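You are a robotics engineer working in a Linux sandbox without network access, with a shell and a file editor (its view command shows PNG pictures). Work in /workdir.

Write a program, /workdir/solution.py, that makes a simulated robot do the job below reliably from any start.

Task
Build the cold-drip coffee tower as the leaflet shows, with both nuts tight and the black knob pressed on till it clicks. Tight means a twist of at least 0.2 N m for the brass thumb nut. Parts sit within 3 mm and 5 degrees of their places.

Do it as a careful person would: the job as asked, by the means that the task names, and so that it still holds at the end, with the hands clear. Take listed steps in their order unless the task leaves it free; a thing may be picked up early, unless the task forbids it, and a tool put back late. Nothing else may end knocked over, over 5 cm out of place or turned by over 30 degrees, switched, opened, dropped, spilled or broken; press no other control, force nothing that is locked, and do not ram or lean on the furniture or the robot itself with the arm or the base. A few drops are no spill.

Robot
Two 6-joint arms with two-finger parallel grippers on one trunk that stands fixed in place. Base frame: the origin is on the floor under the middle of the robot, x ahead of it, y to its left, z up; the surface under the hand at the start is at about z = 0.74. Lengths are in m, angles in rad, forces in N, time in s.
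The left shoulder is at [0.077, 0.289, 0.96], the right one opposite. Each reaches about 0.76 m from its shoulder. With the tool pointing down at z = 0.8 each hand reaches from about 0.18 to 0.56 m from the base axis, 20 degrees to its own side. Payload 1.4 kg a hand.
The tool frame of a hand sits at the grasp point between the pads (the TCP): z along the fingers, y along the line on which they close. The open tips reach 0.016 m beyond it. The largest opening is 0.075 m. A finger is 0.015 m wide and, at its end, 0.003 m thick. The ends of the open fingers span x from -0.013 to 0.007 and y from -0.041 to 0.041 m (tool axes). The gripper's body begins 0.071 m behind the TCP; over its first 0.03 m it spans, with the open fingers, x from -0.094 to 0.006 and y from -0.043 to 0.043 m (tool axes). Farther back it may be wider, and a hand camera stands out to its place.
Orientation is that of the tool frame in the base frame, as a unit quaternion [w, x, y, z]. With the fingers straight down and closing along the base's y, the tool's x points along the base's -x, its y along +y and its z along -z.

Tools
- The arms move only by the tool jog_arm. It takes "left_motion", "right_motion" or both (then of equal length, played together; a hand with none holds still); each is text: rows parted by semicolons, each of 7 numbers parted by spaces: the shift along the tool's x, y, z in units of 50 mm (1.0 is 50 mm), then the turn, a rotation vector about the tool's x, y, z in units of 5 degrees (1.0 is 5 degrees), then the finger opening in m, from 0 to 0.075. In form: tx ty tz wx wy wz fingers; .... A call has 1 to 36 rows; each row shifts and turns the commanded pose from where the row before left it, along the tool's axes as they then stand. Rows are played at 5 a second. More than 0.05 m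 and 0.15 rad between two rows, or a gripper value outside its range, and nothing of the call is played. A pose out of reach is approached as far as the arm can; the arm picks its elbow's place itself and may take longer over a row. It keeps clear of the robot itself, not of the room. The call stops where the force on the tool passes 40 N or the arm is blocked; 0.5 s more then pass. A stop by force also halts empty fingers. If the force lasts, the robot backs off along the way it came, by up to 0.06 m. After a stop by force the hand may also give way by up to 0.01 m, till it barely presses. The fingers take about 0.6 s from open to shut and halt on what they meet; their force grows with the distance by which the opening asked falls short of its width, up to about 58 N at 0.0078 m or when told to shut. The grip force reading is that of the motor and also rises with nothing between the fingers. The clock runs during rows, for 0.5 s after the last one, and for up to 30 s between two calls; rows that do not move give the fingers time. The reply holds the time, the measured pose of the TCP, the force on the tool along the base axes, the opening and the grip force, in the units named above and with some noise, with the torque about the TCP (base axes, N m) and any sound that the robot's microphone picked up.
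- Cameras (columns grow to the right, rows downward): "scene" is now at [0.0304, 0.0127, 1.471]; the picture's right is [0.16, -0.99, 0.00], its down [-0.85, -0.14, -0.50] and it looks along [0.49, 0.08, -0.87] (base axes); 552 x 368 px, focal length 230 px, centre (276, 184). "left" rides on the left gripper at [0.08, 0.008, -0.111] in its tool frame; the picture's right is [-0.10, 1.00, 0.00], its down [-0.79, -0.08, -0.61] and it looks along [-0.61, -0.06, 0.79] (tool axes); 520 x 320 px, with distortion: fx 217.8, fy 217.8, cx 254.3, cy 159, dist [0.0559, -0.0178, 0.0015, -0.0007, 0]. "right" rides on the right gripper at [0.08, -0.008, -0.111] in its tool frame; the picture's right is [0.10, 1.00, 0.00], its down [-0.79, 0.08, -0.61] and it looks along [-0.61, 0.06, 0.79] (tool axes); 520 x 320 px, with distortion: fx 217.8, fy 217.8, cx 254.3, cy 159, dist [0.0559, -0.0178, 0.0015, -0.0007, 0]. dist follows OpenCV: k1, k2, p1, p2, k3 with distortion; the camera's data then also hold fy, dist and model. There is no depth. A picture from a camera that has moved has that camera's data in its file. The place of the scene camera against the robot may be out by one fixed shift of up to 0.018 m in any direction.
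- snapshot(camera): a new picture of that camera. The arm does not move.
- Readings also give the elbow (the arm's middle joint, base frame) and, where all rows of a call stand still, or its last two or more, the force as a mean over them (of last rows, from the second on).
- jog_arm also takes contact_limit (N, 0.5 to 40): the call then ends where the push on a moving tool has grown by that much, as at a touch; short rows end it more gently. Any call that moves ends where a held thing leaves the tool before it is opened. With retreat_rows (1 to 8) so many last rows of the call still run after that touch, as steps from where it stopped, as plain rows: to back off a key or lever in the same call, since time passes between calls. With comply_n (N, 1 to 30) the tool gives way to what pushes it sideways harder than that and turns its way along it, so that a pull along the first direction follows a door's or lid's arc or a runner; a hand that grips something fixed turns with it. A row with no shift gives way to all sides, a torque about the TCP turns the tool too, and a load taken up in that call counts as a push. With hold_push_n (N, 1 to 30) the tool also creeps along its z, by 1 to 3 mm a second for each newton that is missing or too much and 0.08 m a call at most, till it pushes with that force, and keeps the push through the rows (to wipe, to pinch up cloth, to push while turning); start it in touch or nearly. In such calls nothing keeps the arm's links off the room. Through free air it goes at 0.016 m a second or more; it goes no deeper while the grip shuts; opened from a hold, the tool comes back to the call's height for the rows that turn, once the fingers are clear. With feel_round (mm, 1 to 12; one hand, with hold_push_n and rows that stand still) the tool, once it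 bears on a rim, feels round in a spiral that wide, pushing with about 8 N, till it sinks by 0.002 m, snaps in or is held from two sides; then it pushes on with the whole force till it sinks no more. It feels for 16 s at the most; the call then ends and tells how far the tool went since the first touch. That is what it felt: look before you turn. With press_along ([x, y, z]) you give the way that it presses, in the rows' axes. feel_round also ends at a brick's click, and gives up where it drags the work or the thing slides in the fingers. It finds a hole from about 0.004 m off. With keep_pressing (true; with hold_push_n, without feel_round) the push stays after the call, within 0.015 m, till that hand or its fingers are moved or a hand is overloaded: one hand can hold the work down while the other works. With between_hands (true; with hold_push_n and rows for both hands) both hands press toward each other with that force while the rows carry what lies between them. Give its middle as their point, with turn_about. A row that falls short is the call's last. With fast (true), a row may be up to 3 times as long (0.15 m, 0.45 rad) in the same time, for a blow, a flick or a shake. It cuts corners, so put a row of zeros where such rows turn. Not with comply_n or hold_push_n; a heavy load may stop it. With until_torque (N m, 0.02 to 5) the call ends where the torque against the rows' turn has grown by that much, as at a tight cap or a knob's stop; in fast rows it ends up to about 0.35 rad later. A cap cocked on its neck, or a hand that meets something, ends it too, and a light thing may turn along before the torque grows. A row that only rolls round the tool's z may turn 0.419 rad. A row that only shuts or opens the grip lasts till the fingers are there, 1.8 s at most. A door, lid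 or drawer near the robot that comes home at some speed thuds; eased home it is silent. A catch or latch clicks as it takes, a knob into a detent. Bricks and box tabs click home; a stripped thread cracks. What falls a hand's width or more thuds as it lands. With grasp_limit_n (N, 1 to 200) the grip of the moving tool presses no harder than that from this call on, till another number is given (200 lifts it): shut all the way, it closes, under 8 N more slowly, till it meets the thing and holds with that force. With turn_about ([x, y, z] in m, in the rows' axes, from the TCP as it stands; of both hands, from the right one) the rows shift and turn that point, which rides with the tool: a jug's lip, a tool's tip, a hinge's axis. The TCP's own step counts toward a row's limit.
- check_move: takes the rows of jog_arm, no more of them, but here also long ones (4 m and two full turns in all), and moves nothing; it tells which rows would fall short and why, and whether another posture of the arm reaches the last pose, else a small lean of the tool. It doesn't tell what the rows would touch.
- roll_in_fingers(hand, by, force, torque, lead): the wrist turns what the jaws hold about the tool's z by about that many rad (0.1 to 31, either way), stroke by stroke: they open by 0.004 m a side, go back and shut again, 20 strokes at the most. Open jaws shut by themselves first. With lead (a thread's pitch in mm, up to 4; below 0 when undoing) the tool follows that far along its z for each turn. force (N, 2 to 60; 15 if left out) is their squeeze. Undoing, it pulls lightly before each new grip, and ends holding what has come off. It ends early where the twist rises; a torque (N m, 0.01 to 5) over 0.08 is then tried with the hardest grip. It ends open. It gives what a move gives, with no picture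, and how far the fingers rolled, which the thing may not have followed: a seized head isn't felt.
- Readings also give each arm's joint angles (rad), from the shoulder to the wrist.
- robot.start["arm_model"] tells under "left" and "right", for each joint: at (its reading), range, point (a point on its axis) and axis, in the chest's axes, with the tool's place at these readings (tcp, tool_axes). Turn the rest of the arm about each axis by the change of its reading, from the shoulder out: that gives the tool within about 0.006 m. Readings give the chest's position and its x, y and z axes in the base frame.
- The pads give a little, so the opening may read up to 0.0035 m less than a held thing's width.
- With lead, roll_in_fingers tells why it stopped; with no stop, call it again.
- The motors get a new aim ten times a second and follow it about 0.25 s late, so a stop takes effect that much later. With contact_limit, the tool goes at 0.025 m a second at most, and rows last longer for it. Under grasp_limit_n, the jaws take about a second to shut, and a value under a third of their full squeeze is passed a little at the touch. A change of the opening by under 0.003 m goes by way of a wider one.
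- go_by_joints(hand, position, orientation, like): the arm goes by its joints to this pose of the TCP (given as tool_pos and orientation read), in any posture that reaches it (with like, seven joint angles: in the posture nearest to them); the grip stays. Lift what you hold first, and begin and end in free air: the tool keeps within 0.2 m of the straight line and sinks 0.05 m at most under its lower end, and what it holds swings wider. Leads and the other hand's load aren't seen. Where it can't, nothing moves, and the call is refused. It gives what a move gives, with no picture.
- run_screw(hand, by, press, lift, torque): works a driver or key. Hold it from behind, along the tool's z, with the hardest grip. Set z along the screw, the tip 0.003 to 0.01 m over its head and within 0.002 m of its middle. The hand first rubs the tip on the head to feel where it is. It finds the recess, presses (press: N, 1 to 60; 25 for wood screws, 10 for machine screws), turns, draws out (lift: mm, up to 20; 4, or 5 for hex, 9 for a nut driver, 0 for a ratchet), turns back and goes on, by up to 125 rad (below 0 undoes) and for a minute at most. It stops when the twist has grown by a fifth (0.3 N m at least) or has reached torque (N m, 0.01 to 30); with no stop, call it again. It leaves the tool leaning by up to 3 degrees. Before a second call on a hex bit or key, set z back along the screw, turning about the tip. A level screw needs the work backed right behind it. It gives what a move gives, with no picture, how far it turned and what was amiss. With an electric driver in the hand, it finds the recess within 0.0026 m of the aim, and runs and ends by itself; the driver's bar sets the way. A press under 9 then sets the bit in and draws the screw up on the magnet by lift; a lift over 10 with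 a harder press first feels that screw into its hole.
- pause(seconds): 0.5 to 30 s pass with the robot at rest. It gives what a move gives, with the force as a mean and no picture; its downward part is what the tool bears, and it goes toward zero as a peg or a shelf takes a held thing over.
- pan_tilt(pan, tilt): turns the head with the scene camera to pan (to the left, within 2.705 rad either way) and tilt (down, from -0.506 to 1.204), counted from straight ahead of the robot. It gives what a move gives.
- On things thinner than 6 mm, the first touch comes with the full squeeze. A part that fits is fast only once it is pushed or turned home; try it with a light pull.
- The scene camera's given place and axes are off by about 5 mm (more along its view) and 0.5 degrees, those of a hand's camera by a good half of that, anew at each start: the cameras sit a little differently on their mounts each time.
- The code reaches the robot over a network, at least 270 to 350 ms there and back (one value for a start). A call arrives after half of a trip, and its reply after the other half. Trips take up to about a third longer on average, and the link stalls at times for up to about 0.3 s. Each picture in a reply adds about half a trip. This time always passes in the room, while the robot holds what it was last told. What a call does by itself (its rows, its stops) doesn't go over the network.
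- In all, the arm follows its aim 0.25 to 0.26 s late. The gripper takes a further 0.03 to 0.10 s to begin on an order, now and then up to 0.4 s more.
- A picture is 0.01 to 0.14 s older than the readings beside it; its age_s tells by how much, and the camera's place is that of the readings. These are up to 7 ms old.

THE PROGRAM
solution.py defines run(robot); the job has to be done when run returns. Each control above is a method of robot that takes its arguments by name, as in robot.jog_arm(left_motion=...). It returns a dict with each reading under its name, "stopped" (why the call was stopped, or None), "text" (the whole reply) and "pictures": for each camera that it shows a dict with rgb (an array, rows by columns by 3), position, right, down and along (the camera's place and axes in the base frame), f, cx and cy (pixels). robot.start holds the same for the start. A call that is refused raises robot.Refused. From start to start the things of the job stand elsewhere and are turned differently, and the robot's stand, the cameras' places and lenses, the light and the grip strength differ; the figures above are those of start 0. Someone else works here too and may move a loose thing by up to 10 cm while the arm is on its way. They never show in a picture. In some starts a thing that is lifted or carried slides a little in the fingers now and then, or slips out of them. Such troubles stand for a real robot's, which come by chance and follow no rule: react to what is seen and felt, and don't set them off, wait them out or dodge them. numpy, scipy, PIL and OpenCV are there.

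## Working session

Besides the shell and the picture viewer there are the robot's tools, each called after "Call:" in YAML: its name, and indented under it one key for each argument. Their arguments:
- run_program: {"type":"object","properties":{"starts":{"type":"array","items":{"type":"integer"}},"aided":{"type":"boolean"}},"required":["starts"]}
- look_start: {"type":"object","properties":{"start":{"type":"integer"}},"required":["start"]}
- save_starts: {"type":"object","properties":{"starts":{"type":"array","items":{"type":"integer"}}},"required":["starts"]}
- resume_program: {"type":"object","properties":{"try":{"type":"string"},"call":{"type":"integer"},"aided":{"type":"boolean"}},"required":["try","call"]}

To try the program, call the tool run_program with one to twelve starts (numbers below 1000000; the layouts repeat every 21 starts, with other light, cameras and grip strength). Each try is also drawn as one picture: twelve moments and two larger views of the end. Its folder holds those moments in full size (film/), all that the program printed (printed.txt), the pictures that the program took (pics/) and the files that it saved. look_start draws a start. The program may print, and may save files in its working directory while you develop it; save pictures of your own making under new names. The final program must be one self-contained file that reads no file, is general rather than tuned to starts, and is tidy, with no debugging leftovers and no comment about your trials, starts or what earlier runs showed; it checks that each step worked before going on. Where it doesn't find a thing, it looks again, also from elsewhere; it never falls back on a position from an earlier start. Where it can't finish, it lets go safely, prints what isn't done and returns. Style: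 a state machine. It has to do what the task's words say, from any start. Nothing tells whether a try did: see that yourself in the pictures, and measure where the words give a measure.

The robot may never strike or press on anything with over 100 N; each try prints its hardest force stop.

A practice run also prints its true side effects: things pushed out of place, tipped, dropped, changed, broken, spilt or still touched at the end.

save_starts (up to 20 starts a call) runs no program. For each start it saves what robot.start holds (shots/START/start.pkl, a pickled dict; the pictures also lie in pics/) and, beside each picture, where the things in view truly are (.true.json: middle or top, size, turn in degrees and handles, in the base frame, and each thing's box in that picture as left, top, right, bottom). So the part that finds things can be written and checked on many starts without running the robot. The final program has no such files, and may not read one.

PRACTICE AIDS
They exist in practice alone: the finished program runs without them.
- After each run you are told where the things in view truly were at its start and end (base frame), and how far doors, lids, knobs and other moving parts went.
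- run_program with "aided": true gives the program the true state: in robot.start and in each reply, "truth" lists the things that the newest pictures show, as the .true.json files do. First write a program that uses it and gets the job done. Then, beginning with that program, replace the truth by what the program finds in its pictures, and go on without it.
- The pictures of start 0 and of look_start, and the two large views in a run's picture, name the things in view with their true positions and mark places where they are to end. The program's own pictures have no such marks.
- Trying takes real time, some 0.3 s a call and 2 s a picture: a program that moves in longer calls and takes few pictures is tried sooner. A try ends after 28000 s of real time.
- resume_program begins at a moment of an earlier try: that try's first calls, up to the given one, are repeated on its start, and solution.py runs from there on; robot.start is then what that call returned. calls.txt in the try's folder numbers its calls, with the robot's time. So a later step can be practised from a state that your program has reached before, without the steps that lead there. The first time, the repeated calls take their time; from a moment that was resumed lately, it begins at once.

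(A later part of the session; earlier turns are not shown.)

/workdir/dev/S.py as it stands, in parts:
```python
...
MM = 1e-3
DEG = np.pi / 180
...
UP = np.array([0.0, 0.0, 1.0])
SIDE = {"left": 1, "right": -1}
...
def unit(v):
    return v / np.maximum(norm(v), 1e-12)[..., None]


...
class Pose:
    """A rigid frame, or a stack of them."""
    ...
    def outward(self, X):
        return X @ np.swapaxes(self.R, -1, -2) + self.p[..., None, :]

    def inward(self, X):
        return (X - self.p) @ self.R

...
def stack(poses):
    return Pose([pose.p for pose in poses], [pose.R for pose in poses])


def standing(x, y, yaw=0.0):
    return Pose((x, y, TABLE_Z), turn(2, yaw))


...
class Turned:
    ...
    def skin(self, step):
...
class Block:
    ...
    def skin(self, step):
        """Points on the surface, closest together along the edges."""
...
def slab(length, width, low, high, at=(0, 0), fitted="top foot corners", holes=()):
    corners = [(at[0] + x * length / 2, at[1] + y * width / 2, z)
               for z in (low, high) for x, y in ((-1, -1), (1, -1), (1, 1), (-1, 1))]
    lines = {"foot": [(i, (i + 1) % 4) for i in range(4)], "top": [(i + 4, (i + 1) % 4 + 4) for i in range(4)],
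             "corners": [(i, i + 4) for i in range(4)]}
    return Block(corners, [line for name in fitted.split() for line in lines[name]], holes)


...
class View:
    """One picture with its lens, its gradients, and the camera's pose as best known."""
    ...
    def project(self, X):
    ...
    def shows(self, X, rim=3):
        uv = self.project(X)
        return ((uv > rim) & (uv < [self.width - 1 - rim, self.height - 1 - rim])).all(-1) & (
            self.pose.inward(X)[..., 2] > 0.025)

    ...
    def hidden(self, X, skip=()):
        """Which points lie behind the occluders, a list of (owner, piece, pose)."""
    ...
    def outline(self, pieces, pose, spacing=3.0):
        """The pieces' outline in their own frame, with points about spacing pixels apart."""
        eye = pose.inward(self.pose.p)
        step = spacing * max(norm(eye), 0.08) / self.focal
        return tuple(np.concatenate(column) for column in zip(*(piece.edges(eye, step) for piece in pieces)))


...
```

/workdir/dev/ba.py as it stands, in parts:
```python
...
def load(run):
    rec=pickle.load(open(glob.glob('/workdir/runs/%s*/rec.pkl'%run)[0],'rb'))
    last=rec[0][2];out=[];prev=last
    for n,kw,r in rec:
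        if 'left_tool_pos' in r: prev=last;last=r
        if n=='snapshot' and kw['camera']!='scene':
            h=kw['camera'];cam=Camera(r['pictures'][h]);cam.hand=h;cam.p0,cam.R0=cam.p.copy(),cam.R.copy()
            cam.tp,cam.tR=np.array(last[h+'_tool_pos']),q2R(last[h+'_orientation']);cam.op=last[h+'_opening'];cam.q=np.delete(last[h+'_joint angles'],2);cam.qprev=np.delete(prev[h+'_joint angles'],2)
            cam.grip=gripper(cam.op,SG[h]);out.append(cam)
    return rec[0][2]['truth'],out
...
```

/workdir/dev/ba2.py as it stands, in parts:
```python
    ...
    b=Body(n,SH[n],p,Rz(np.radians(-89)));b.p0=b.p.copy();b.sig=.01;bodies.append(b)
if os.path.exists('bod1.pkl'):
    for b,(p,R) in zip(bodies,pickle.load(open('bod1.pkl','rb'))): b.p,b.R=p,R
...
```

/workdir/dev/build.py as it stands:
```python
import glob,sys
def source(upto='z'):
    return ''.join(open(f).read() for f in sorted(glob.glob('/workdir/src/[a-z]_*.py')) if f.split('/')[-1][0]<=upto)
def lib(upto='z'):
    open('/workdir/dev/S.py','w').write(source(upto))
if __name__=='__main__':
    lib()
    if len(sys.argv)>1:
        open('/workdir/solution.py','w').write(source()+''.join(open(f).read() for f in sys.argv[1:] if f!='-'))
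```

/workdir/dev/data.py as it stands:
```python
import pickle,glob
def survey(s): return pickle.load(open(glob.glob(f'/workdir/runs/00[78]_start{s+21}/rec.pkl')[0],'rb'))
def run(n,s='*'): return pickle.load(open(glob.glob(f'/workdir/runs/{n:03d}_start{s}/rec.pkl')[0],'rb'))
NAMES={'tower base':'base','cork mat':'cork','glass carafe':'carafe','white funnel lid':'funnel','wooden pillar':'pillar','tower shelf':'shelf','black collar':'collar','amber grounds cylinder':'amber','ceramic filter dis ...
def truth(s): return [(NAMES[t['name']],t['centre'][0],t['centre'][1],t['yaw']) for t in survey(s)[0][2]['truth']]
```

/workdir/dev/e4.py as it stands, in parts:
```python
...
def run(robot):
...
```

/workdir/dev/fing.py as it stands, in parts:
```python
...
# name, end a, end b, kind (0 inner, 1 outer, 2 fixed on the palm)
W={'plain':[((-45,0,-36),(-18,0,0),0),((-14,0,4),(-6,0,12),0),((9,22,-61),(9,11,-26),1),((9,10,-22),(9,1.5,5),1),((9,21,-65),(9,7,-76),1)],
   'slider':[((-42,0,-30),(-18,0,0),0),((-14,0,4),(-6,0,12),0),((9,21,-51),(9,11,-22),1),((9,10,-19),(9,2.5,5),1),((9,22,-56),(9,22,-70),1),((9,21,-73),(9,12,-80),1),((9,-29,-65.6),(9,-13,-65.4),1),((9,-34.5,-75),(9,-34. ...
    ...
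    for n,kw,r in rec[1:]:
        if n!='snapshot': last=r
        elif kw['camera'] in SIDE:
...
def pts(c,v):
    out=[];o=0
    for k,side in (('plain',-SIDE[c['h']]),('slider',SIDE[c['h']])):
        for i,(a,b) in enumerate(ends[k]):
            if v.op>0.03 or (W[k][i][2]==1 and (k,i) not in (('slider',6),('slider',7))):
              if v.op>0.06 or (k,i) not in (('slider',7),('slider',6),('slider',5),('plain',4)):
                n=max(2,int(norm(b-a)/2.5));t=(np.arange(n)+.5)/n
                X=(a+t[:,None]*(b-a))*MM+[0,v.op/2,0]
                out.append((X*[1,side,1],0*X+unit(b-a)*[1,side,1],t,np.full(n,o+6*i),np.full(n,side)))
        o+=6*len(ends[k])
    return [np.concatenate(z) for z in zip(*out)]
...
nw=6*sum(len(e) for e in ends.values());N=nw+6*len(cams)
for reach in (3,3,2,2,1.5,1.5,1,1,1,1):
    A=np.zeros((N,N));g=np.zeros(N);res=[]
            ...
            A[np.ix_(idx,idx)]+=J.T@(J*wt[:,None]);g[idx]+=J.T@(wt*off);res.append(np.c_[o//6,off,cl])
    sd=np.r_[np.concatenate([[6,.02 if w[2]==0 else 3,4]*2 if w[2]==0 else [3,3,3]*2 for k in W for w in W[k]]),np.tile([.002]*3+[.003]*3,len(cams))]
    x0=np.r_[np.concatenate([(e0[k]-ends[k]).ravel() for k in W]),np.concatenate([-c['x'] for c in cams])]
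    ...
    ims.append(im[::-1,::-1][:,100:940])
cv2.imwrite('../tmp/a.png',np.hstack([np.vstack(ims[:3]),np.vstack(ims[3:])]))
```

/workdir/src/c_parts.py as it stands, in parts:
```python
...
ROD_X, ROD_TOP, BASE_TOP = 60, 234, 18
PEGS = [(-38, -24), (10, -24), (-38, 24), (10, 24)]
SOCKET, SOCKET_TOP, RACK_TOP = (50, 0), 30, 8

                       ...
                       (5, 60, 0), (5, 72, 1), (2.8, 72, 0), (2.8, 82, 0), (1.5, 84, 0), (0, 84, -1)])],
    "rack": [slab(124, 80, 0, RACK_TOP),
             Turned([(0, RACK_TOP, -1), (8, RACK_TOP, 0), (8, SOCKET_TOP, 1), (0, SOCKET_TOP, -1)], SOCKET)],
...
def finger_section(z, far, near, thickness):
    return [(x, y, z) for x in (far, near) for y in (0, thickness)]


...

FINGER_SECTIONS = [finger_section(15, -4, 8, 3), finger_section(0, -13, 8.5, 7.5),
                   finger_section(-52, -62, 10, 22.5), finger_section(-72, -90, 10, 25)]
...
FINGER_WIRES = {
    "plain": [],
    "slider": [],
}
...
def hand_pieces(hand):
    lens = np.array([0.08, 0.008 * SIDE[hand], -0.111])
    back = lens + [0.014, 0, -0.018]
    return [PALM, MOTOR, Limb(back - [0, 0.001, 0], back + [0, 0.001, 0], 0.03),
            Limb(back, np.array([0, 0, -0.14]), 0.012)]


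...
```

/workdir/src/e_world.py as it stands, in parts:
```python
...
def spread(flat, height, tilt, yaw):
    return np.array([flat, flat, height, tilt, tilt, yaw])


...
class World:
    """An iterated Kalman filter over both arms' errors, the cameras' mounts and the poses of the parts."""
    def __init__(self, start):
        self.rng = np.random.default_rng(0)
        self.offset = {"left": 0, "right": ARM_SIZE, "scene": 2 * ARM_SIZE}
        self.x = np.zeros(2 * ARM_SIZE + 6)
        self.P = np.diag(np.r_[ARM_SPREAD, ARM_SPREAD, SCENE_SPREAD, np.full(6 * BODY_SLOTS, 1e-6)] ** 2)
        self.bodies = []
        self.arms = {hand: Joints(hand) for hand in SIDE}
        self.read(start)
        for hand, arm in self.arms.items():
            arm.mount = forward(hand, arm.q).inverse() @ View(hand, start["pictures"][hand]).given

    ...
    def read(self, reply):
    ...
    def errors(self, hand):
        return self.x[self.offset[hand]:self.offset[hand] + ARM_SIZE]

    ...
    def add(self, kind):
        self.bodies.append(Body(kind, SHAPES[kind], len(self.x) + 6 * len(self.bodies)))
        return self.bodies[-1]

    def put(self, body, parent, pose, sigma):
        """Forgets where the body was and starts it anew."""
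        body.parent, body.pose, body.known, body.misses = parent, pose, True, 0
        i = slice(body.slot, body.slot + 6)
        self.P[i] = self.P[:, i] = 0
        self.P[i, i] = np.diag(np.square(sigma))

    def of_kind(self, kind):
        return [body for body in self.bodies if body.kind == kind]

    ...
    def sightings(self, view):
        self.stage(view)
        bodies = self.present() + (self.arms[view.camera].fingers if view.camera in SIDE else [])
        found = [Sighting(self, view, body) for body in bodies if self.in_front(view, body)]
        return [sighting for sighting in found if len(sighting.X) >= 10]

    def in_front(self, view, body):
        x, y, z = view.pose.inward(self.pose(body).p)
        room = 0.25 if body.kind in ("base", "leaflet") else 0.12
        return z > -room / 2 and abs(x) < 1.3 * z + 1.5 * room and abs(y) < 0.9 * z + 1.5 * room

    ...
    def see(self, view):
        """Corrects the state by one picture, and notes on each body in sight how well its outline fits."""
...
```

View /workdir/tmp/a.png

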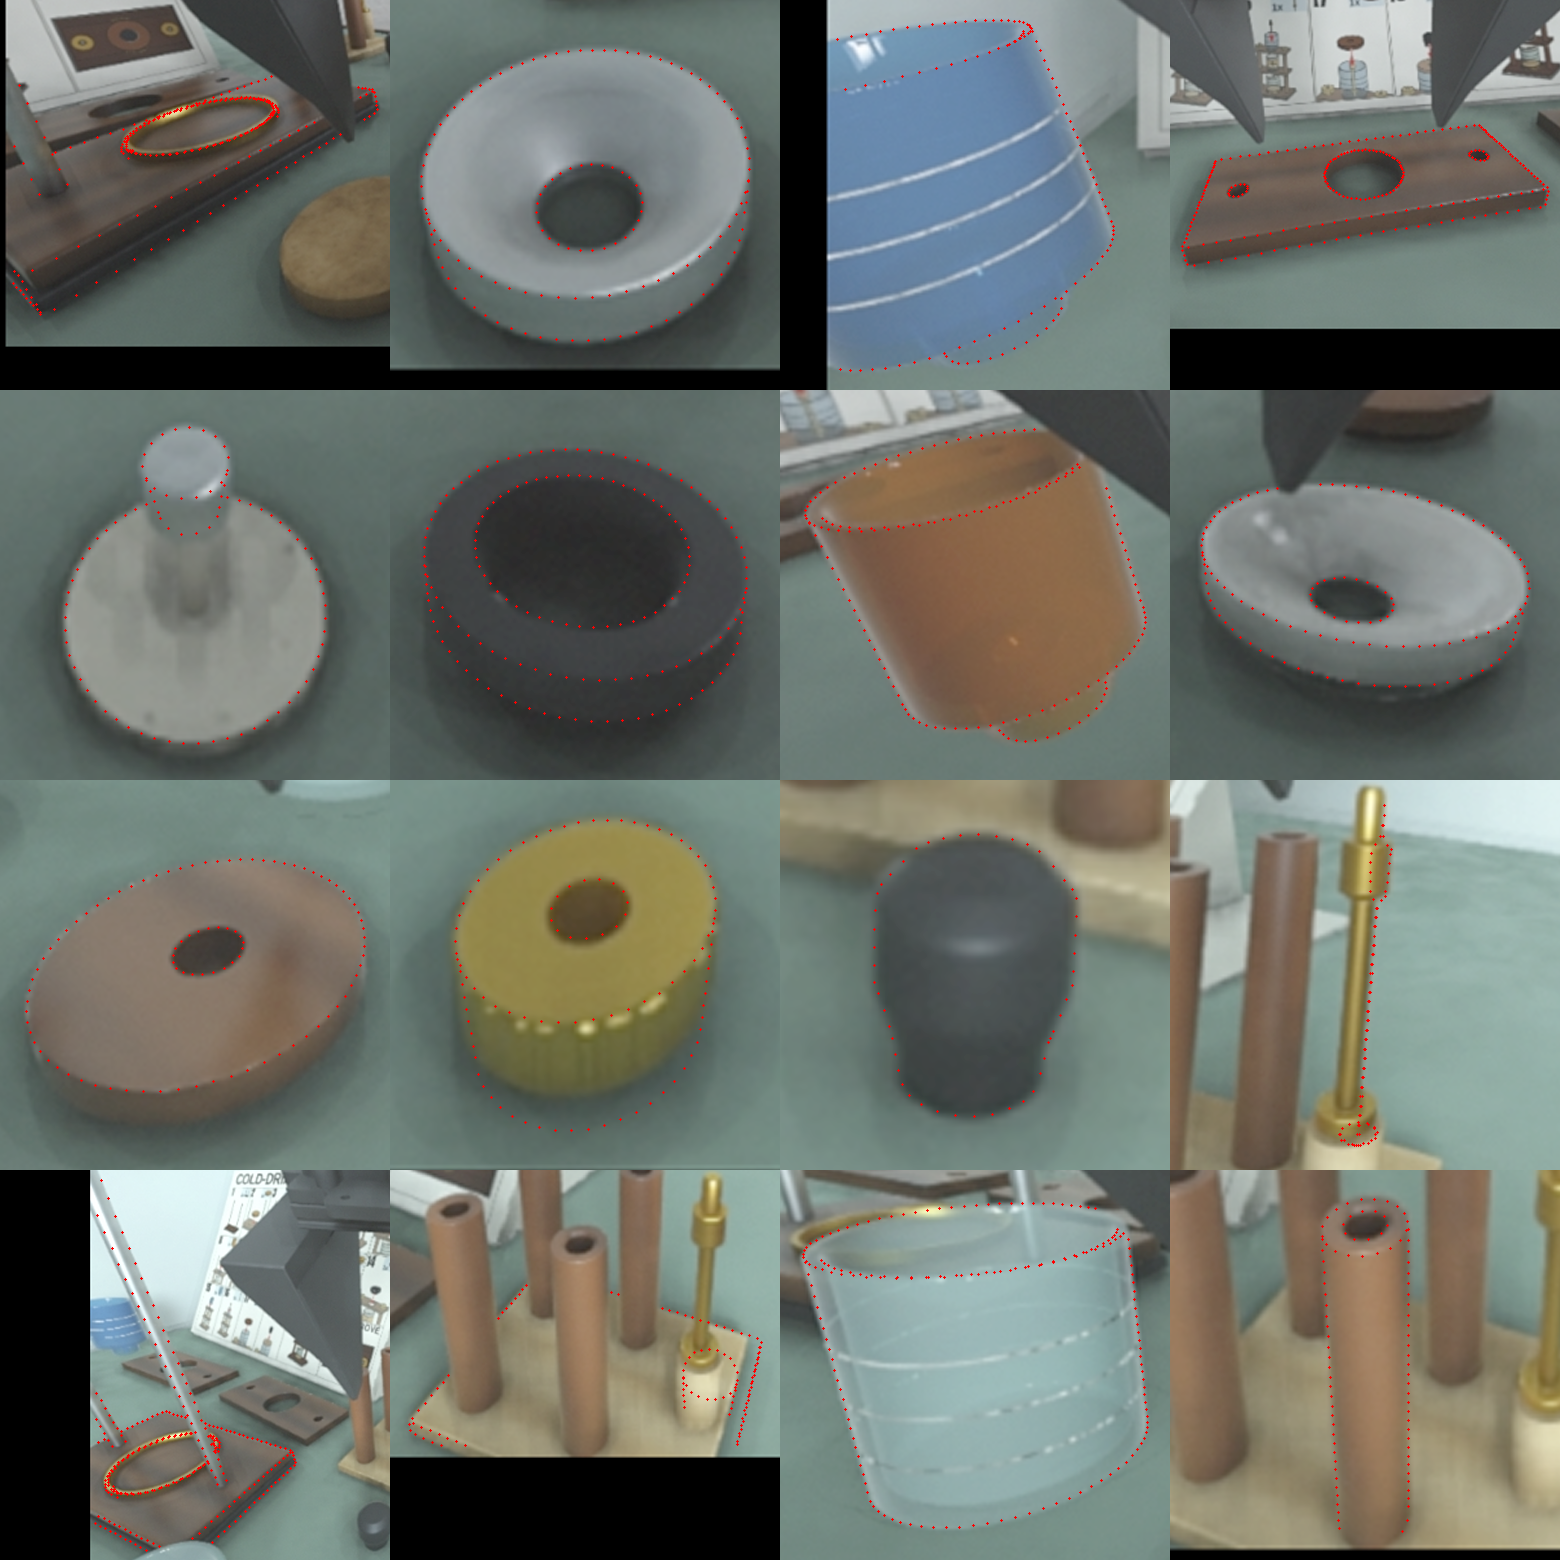

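```bash
cd /workdir/dev; sed -i 's/"plain": \[\],/"plain": [(0,0,0),(1,1,1)],/; s/"slider": \[\],/"slider": [(0,0,0),(1,1,1)],/' ../src/c_parts.py; python3 build.py; python3 fing.py
```

```text
3 [0.47, 0.72, 1.83, 1.51, 5.05, 1.27, 0.36, 0.98, 1.46, 1.87, 4.78, 2.31, 0.71]
3 [0.3, 0.24, 0.76, 0.83, 2.36, 0.43, 0.25, 0.51, 0.7, 0.55, 1.32, 1.39, 0.31]
2 [0.26, 0.19, 0.59, 0.53, 0.99, 0.35, 0.24, 0.44, 0.48, 0.32, 1.24, 0.69, 0.24]
2 [0.25, 0.17, 0.41, 0.47, 0.35, 0.27, 0.19, 0.41, 0.44, 0.31, 0.49, 0.26, 0.2]
1.5 [0.22, 0.15, 0.32, 0.48, 0.16, 0.24, 0.16, 0.38, 0.43, 0.32, 0.22, 0.1, 0.18]
1.5 [0.21, 0.15, 0.27, 0.46, 0.13, 0.2, 0.15, 0.32, 0.41, 0.28, 0.7, 0.08, 0.16]
1 [0.21, 0.14, 0.25, 0.46, 0.14, 0.21, 0.13, 0.31, 0.42, 0.26, 0.84, 0.09, 0.17]
1 [0.21, 0.14, 0.19, 0.45, 0.23, 0.2, 0.13, 0.23, 0.37, 0.25, 0.99, 0.08, 0.16]
1 [0.21, 0.14, 0.18, 0.44, 0.19, 0.19, 0.13, 0.19, 0.38, 0.23, 0.81, 0.07, 0.17]
1 [0.21, 0.14, 0.17, 0.42, 0.16, 0.19, 0.14, 0.18, 0.39, 0.21, 0.94, 0.08, 0.17]
plain [(-43.2, 0.0, -38.9, -17.1, 0.0, -0.1), (-13.6, -0.0, 3.9, -6.4, -0.0, 12.1), (8.7, 25.0, -61.3, 8.6, 11.4, -28.6), (8.9, 7.7, -22.8, 8.2, 2.5, 3.7), (6.8, 22.6, -64.3, -2.5, 12.7, -71.2)]
slider [(-35.2, 0.0, -30.5, -17.0, 0.0, 1.3), (-14.4, -0.0, 4.2, -7.2, -0.0, 12.5), (8.5, 22.2, -53.5, 8.6, 10.4, -25.1), (9.1, 7.6, -20.8, 8.1, 3.1, 3.3), (6.8, 23.0, -55.4, 6.2, 23.5, -69.3), (1.9, 19.6, -73.6, 6.2, 11.0, -79.6), (10.4, -29.0, -66.8, 10.6, -13.0, -66.8), (8.3, -34.7, -75.3, 6.0, -35.1, -70.4)]
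mean [-0.  -1.2 -0.2  1.1  0.5 -0. ] [ 0.7 -0.1  0.5  0.6 -0.4  0.2] sd [2.8 1.9 2.7 3.2 1.6 2.7]
```

View /workdir/tmp/a.png

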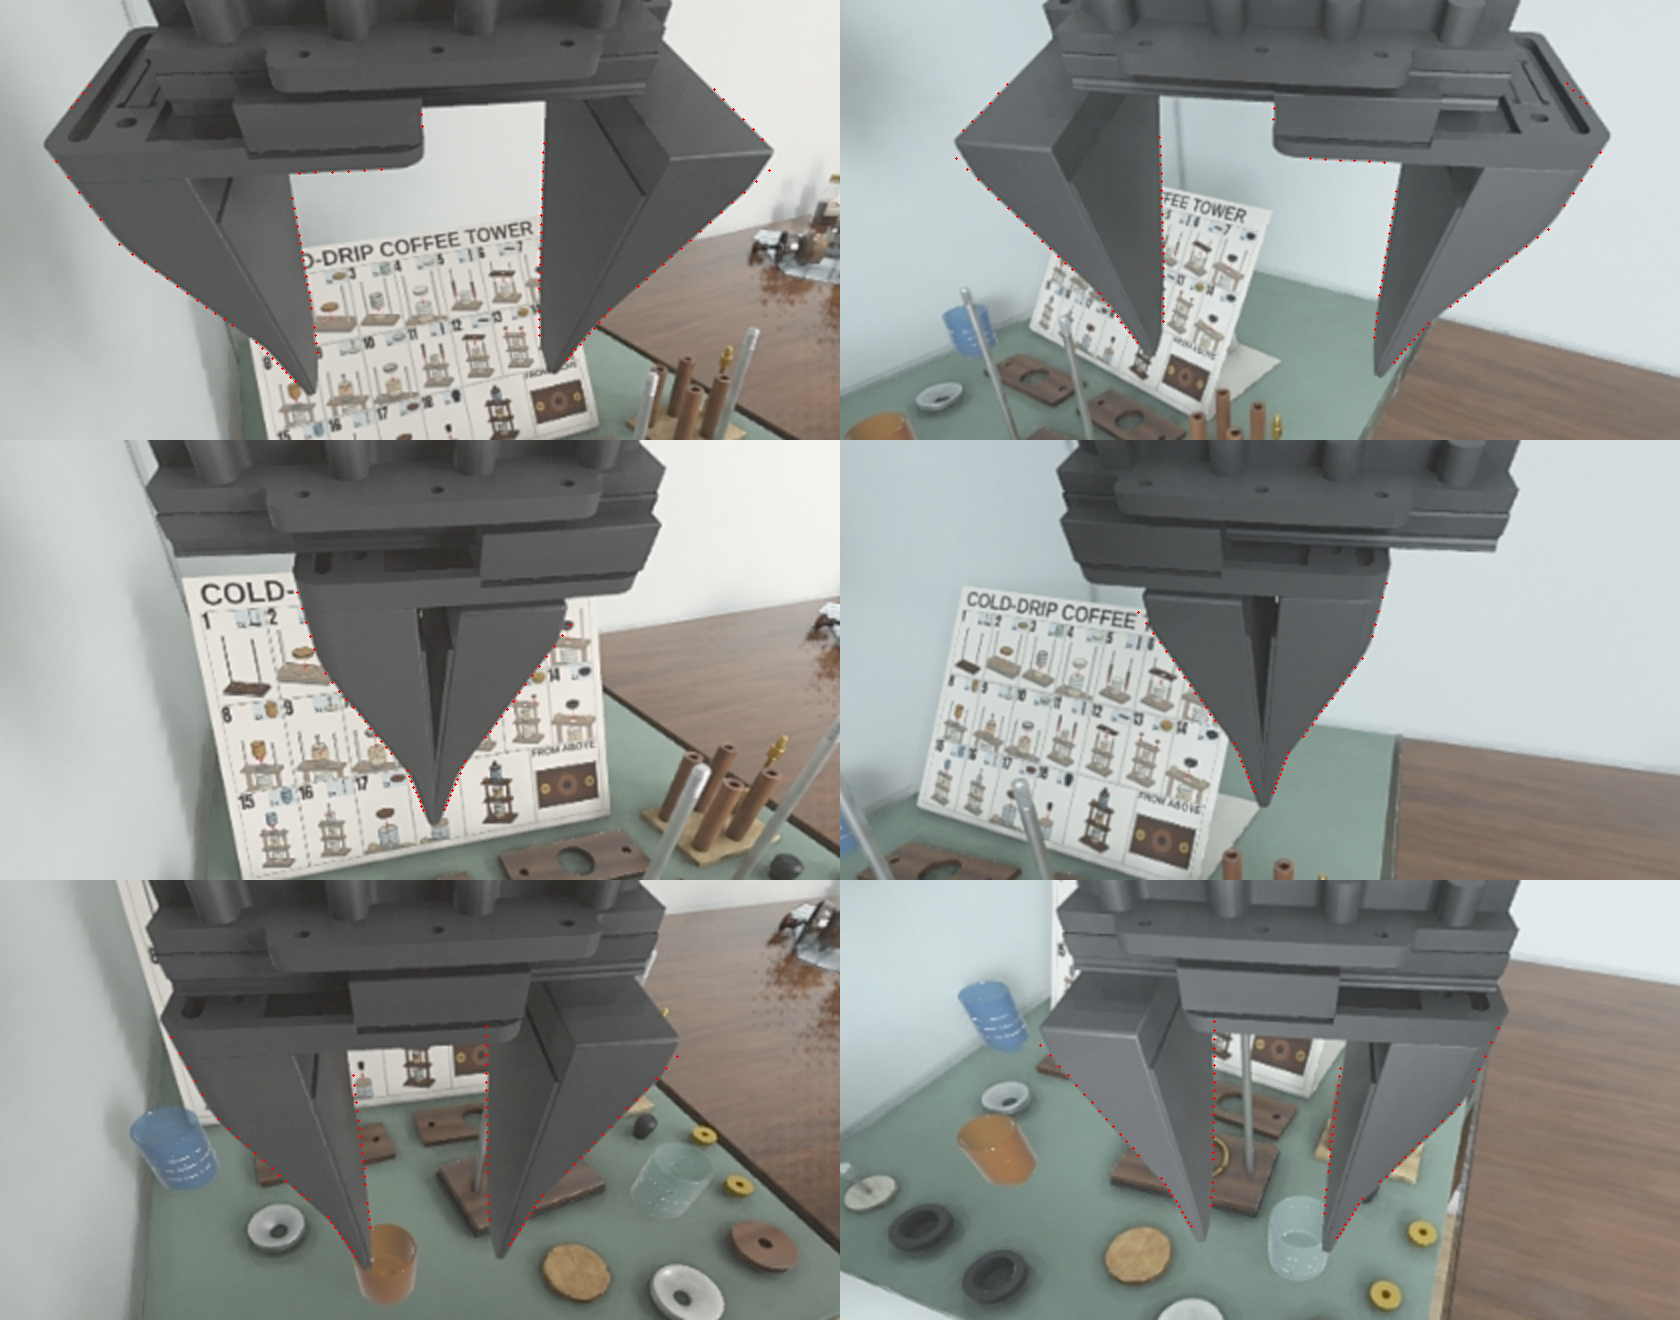

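```bash
cd /workdir/dev; python3 - <<'E'
s=open('fing.py').read()
a=s.index("W={'plain'");b=s.index("ends={k")
s=s[:a]+'''W={'plain':[((-38,0,-31),(-18,0,-1),0),((-13,0,4.5),(-6.5,0,12),0),((8.7,21.3,-51),(8.6,6.5,-16),1),((8.6,4.5,-9),(8.2,2.3,6),1),((6.8,22.6,-64.3),(-2.5,12.7,-71.2),1)],
   'slider':[((-35,0,-28),(-18,0,-1),0),((-13,0,4.5),(-6.5,0,12),0),((8.5,21.3,-51),(8.6,6.5,-16),1),((8.6,4.5,-9),(8.2,2.3,6),1),((6.8,23,-56),(6.2,23.5,-68),1),((10.4,-29,-66.8),(10.6,-13,-66.8),1),((8.3,-34.7,-75.3),(6,-35.1,-70.4),1)]}
'''+s[b:]
s=s.replace("(('slider',6),('slider',7))","(('slider',6),('slider',5))").replace("(('slider',7),('slider',6),('slider',5),('plain',4))","(('slider',6),('slider',5),('plain',4))").replace("(3,3,2,2,1.5,1.5,1,1,1,1)","(2,2,1.5,1.5,1,1,1,1,1,1)").replace("[.002]*3","[.0025]*3")
open('fing.py','w').write(s)
E
python3 fing.py | tail -4
```

```text
1 [0.23, 0.16, 0.17, 0.2, 0.08, 0.19, 0.14, 0.18, 0.17, 0.2, 0.07, 0.15]
plain [(-39.2, 0.0, -32.7, -18.2, 0.0, -1.4), (-13.2, -0.0, 4.6, -6.7, -0.0, 12.1), (8.5, 21.7, -53.3, 8.4, 7.3, -18.8), (8.1, 5.0, -9.6, 8.0, 2.5, 5.5), (7.1, 22.0, -64.7, -4.4, 19.1, -66.7)]
slider [(-33.7, 0.0, -27.6, -17.8, 0.0, 0.4), (-14.0, -0.0, 4.9, -7.5, -0.0, 12.4), (8.3, 22.5, -53.9, 8.4, 7.7, -19.0), (8.1, 5.5, -9.8, 8.0, 2.8, 5.2), (6.6, 23.0, -55.5, 6.0, 23.5, -67.4), (9.7, -28.9, -66.4, 9.9, -12.9, -66.6), (8.3, -34.7, -75.3, 5.1, -35.0, -71.1)]
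mean [-0.2 -1.2 -0.2  1.   0.5  0.1] [ 0.5 -0.1  0.5  0.6 -0.4  0.2] sd [2.9 1.9 2.8 3.1 1.7 2.7]
```

```bash
cd /workdir/src; python3 - <<'E'
s=open('c_parts.py').read()
a=s.index("FINGER_SECTIONS = ");b=s.index("PALM = ")
s=s[:a]+'''FINGER_SECTIONS = [finger_section(16, -4, 7.5, 2.5), finger_section(0, -18, 8, 4), finger_section(-16, -28, 8.3, 6.5),
                   finger_section(-53, -60, 8.5, 22.5), finger_section(-72, -88, 8.5, 23.5)]
SLIDER = [(x, y, z) for x in (-2, 10) for y in (-35, 23.5) for z in (-66, -78)]
FINGER_WIRES = {
    "plain": [(-39.2, 0, -32.7), (-18.2, 0, -1.4), (-13.2, 0, 4.6), (-6.7, 0, 12.1), (8.5, 21.7, -53.3),
              (8.4, 7.3, -18.8), (8.1, 5.0, -9.6), (8.0, 2.5, 5.5), (7.1, 22.0, -64.7), (-4.4, 19.1, -66.7)],
    "slider": [(-33.7, 0, -27.6), (-17.8, 0, 0.4), (-14.0, 0, 4.9), (-7.5, 0, 12.4), (8.3, 22.5, -53.9),
               (8.4, 7.7, -19.0), (8.1, 5.5, -9.8), (8.0, 2.8, 5.2), (6.6, 23.0, -55.5), (6.0, 23.5, -67.4),
               (9.7, -28.9, -66.4), (9.9, -12.9, -66.6), (8.3, -34.7, -75.3), (5.1, -35.0, -71.1)],
}
'''+s[b:]
s=s.replace("PEGS = [(-38, -24), (10, -24), (-38, 24), (10, 24)]","PEGS = [(-24, -24), (24, -24), (-24, 24), (24, 24)]").replace("= (50, 0), 30, 8","= (62, 0), 30, 8").replace("slab(124, 80, 0, RACK_TOP)","slab(114, 78, 0, RACK_TOP, (19, 0))")
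open('c_parts.py','w').write(s)
s=open('e_world.py').read()
s=s.replace('''(self.arms[view.camera].fingers if view.camera in SIDE else [])''','''self.bare_fingers(view.camera)''')
s=s.replace('''    def in_front(self''','''    def bare_fingers(self, camera):
        """The fingers show where the camera sits on the hand, when they are well open and empty."""
        bare = camera in SIDE and self.arms[camera].opening > 0.06 and all(b.parent != camera for b in self.bodies)
        return self.arms[camera].fingers if bare else []

    def in_front(self''')
open('e_world.py','w').write(s)
E
cd ../dev; python3 build.py; cat > viz.py <<'E'
from S import *
import data,time,pickle
np.set_printoptions(precision=2,suppress=True,linewidth=200)
def draw(w,v,res=None,k=2,gam=.75,occ=False):
    im=cv2.resize(v.rgb[:,:,::-1],None,fx=k,fy=k,interpolation=cv2.INTER_CUBIC);im=(255*(im/255.)**gam).astype(np.uint8)
    if res is None: res={s.body:s for s in w.sightings(v)}
    if occ:
        for o,pc,pose in v.occluders:
            if isinstance(pc,Limb):
                for X in pose.outward(np.array([pc.a,pc.a+pc.run])):
                    z=v.pose.inward(X)[2]
                    if z>.03: cv2.circle(im,tuple(int(x*k) for x in v.project(X)),int(k*v.focal*pc.radius/z),(0,255,0),1)
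            elif o is None or (isinstance(o,Body) and o.slot is None):
                X=pose.outward(pc.skin(.01));X=X[v.shows(X)]
                for p in v.project(X): cv2.circle(im,(int((p[0]+.5)*k),int((p[1]+.5)*k)),0,(0,255,255),-1)
    for b,s in res.items():
        for p in v.project(w.pose(b).outward(s.X)): cv2.circle(im,(int((p[0]+.5)*k),int((p[1]+.5)*k)),1 if k>3 else 0,(0,0,255) if s.fit>=.4 or s.fit==0 else (255,0,255),-1)
    return im if v.camera=='scene' else im[::-1,::-1].copy()
def zoom(v,pieces,pose,size=390,pad=8,dots=True):
    X,t,n=v.outline(pieces,pose,2.5);P=pose.outward(X+3e-4*n);keep=v.shows(P);keep[keep]=~v.hidden(P[keep]);uv=v.project(pose.outward(X[keep]))
    if not len(uv): return np.zeros((size,size,3),np.uint8)
    c=(uv.min(0)+uv.max(0))/2;h=np.ptp(uv,axis=0).max()/2+pad;s=size/2/h*(1 if v.camera=='scene' else -1)
    M=np.array([[s,0,size/2-s*c[0]],[0,s,size/2-s*c[1]]])
    im=cv2.warpAffine(v.rgb[:,:,::-1],M,(size,size),flags=cv2.INTER_CUBIC);im=(255*(im/255.)**.7).astype(np.uint8)
    if dots:
      for p in uv@M[:,:2].T+M[:,2]: cv2.circle(im,(int(round(p[0])),int(round(p[1]))),1,(0,0,255),-1)
    return im
def sheet(ims,cols,out='/workdir/tmp/a.png'):
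    h=max(i.shape[0] for i in ims);w=max(i.shape[1] for i in ims)
    ims=[cv2.copyMakeBorder(i,0,h-i.shape[0],0,w-i.shape[1],0) for i in ims]
    while len(ims)%cols: ims.append(ims[0]*0)
    cv2.imwrite(out,np.vstack([np.hstack(ims[i:i+cols]) for i in range(0,len(ims),cols)]))
def topview(v,z,x0,x1,y0,y1,res,frame=Pose()):
    gx,gy=np.meshgrid(np.arange(x1,x0,-res),np.arange(y1,y0,-res),indexing='ij')
    X=frame.outward(np.stack([gx,gy,0*gx+z],-1).reshape(-1,3));uv=v.project(X).reshape(*gx.shape,2).astype(np.float32)
    return cv2.remap(v.rgb[:,:,::-1].copy(),uv,None,cv2.INTER_CUBIC)
def truth_world(rec,s):
    w=World(rec[0][2]);T=data.truth(s)
    P=np.array([t[1:3] for t in T if t[0]=='pillar']);yaw=[t[3] for t in T if t[0]=='pillar'][0]*DEG
    rack=w.add('rack');w.put(rack,None,standing(*P.mean(0),yaw),spread(3e-4,1e-4,1e-3,.01))
    for x,y in PEGS: w.put(w.add('pillar'),rack,Pose((x*MM,y*MM,RACK_TOP*MM)),spread(3e-4,1e-4,3e-3,1e-3))
    w.put(w.add('needle'),rack,Pose(np.r_[SOCKET,SOCKET_TOP]*MM),spread(3e-4,1e-4,5e-3,1e-3))
    for k,x,y,yaw in T:
        if k!='pillar': w.put(w.add(k),None,standing(x,y,yaw*DEG),spread(3e-4,1e-4,1e-3,.01))
    return w
def replay(w,rec,each):
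    for i,(n,kw,r) in enumerate(rec[1:]):
        if 'left_tool_pos' in r: w.read(r)
        if n=='snapshot':
            v=View(kw['camera'],r['pictures'][kw['camera']]);each(v)
E
cat > t1.py <<'E'
from viz import *
import sys
s=int(sys.argv[1]);rec=data.survey(s);w=truth_world(rec,s);ims=[]
def each(v):
    t=time.time();res=w.see(v);print(v.camera,'%.2f'%(time.time()-t),'faint %.1f'%v.faint,' '.join('%s %.1f'%(b.kind[:4],x.fit) for b,x in res.items()));ims.append(draw(w,v,res,1,occ=v.camera=='scene'))
    global last
    if v.camera=='scene': last=draw(w,v,res,2,occ=True)
replay(w,rec,each)
sheet(ims,3);cv2.imwrite('../tmp/b.png',last)
for h in SIDE: print((w.errors(h)*1e3).reshape(7,6))
print(w.x[-6:]*1e3)
E
python3 t1.py 1
```

```text
left 0.36 faint 2.0 rack 0.3 pill 0.7 pill 0.6 pill 0.6 pill 0.6 need 0.4 base 0.6 cara 0.7 shel 0.9 shel 0.9 fing 1.0 fing 1.0
right 0.38 faint 2.0 rack 0.4 pill 0.7 pill 0.7 pill 0.6 pill 0.7 need 0.3 base 0.7 cork 0.7 shel 0.8 coll 0.7 shel 0.9 ambe 0.6 filt 0.7 flas 0.6 fing 1.0 fing 0.9
scene 0.21 faint 2.1 rack 0.6 pill 0.6 pill 0.7 pill 0.7 pill 0.7 need 0.6 base 0.8 cork 0.8 cara 0.8 funn 1.0 shel 0.7 coll 0.8 shel 0.9 coll 0.7 ambe 0.7 filt 0.8 dish 0.9 flas 0.7
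left 0.24 faint 2.0 rack 0.3 pill 0.8 pill 0.6 pill 0.8 pill 0.6 need 0.5 base 0.7 shel 0.9 shel 0.9 ambe 0.9
right 0.21 faint 1.9 rack 0.5 pill 0.7 pill 0.8 pill 0.7 pill 0.7 need 0.4 base 0.8 shel 0.9 shel 0.9
left 0.29 faint 2.0 rack 0.4 pill 0.6 pill 0.7 need 0.4 base 0.6 cork 0.7 cara 0.7 funn 0.8 shel 0.7 coll 0.7 shel 0.9 coll 0.5 ambe 0.8 filt 0.8 dish 0.8 flas 0.7
right 0.27 faint 2.0 rack 0.3 pill 0.7 pill 0.5 base 0.7 cork 0.6 cara 0.7 funn 0.9 shel 0.8 coll 0.8 shel 0.9 coll 0.7 ambe 0.7 filt 0.7 dish 0.7 flas 0.6
left 0.33 faint 2.0 rack 0.5 pill 0.7 pill 0.5 pill 0.6 pill 0.5 need 0.4 base 0.7 cork 0.6 funn 0.8 shel 0.8 coll 0.6 shel 0.8 ambe 0.8 filt 0.8 flas 0.8 fing 0.9 fing 0.9
right 0.34 faint 2.1 rack 0.5 pill 0.7 pill 0.8 pill 0.7 pill 0.7 need 0.3 base 0.6 cork 0.8 cara 0.9 funn 1.0 shel 0.9 coll 0.8 shel 0.7 coll 0.7 ambe 0.5 filt 0.7 dish 0.7 fing 0.8 fing 0.9
[[  7.21  24.25 -20.58  24.14  20.13   2.1 ]
 [  0.    -1.99   0.22   4.44   0.2    0.  ]
 [ -0.73  -1.03  -7.03  -0.87  -1.07   3.36]
 [ -0.71   0.12  -0.31  -1.1   -0.1    0.3 ]
 [  0.03   0.28  -0.05  -0.09   0.7   -0.25]
 [  1.11   0.19  -4.46   0.79  -7.31  -0.01]
 [ -1.77  -0.26   0.15  10.71   1.72   0.01]]
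[[  1.11  11.2   -6.81  -3.46   0.86 -25.66]
 [  0.     0.64   0.6    2.2    0.11   0.  ]
 [ -1.63  -0.15  -0.62  -1.97  -0.45  -0.67]
 [ -3.52  -0.25  -0.71  -0.81  -2.45  -0.94]
 [  0.5    0.21   0.33   0.34   0.59   0.13]
 [ -1.75   1.01  -3.56  -1.58 -21.7    0.  ]
 [ -1.93   0.16   0.2    1.65  -2.9   -1.16]]
[-0.43 -3.57  3.93 -6.94  7.95  5.19]
```

View /workdir/tmp/b.png

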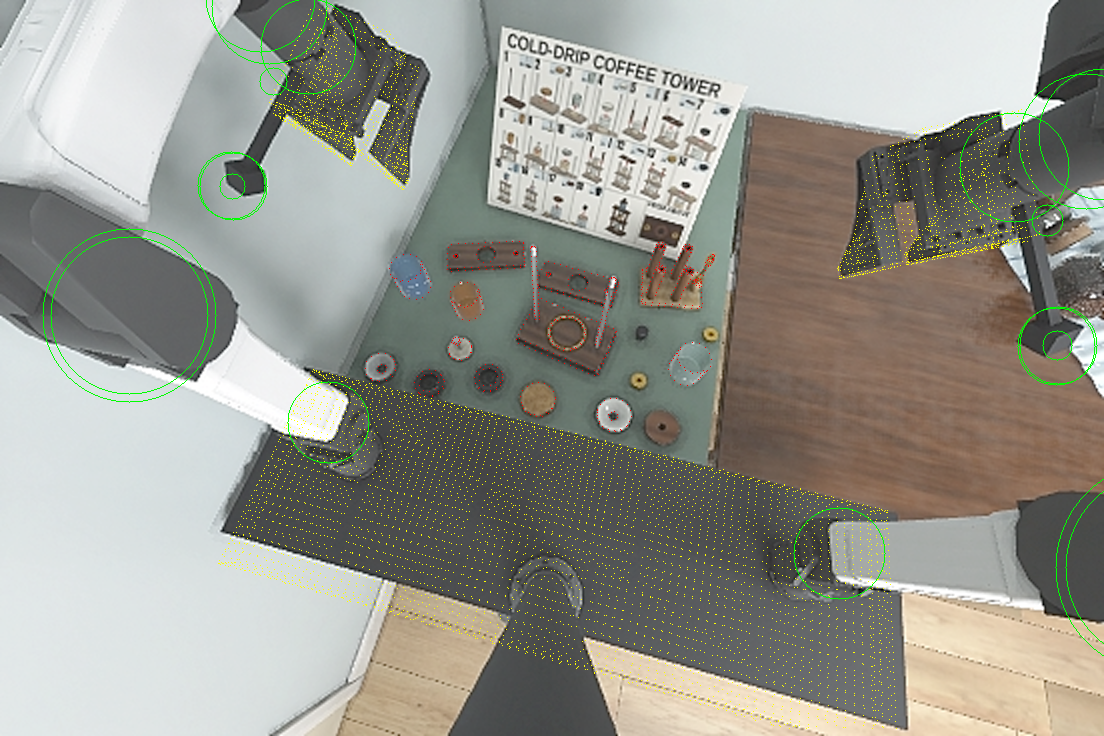

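```bash
cd /workdir/dev; sed -i 's/back = lens + \[0.014, 0, -0.018\]/back = lens + [0.007, 0, -0.009]/; s/back + \[0, 0.001, 0\], 0.03)/back + [0, 0.001, 0], 0.024)/; s/np.array(\[0, 0, -0.14\]), 0.012)/np.array([0, 0, -0.12]), 0.01)/' ../src/c_parts.py; python3 build.py; cat > t2.py <<'E'
from viz import *
rec=data.run(5);w=truth_world(rec,0);V=[]
for k,x,y in [('knob',.4868,-.1277),]: pass
import pickle
B=pickle.load(open('bod1.pkl','rb'))
for k,(p,R) in zip(['knob','nut','nut','lid'],B[16:20]): w.put(w.add(k),None,standing(*p[:2]),spread(2e-3,1e-4,1e-3,.01))
def each(v):
    if len(V)<35: w.see(v);v.maps={};V.append(v)
replay(w,rec,each)
def grid(im,res,ox,oy,step=10):
    im=(255*(im/255.)**.7).astype(np.uint8)
    for t in range(-200,300,step):
        x=int(round(ox+t/res));y=int(round(oy-t/res))
        for j in range(0,im.shape[0],6):
            if 0<=x<im.shape[1]: im[j,x]=(0,0,255) if t else (255,0,0)
        for j in range(0,im.shape[1],6):
            if 0<=y<im.shape[0]: im[y,j]=(0,0,255) if t else (255,0,0)
    return im
def side(v,p,hw,z0,z1,res):
    d=unit((v.pose.p-p)*[1,1,0]);u=np.cross(UP,d)
    a,z=np.meshgrid(np.arange(-hw,hw,res),np.arange(z1,z0,-res));X=p+(a[...,None]*u+z[...,None]*UP)*MM
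    return grid(cv2.remap(v.rgb[:,:,::-1].copy(),v.project(X).astype(np.float32),None,cv2.INTER_CUBIC),res,hw/res,z1/res)
def top(v,pose,z,hx,hy,res):
    a,b=np.meshgrid(np.arange(-hx,hx,res),np.arange(hy,-hy,-res));X=pose.outward(np.stack([a,b,0*a+z],-1)*MM)
    return grid(cv2.remap(v.rgb[:,:,::-1].copy(),v.project(X).astype(np.float32),None,cv2.INTER_CUBIC),res,hx/res,hy/res)
if __name__=='__main__':
    rack=w.pose(w.of_kind('rack')[0]);nd=w.pose(w.of_kind('needle')[0]);print(w.of_kind('needle')[0].pose.p*1e3)
    p=rack.outward(np.array([[62,0,0]])*MM)[0]
    a=[side(V[i],p,16,0,130,.15) for i in (25,26,27,28,29)]
    b=np.vstack([top(V[i],rack,8,90,54,.25) for i in (26,27)])
    cv2.imwrite('../tmp/a.png',np.hstack([x[:864] for x in a]+[b]))
E
python3 t2.py
```

```text
[62.11  0.06 30.04]
```

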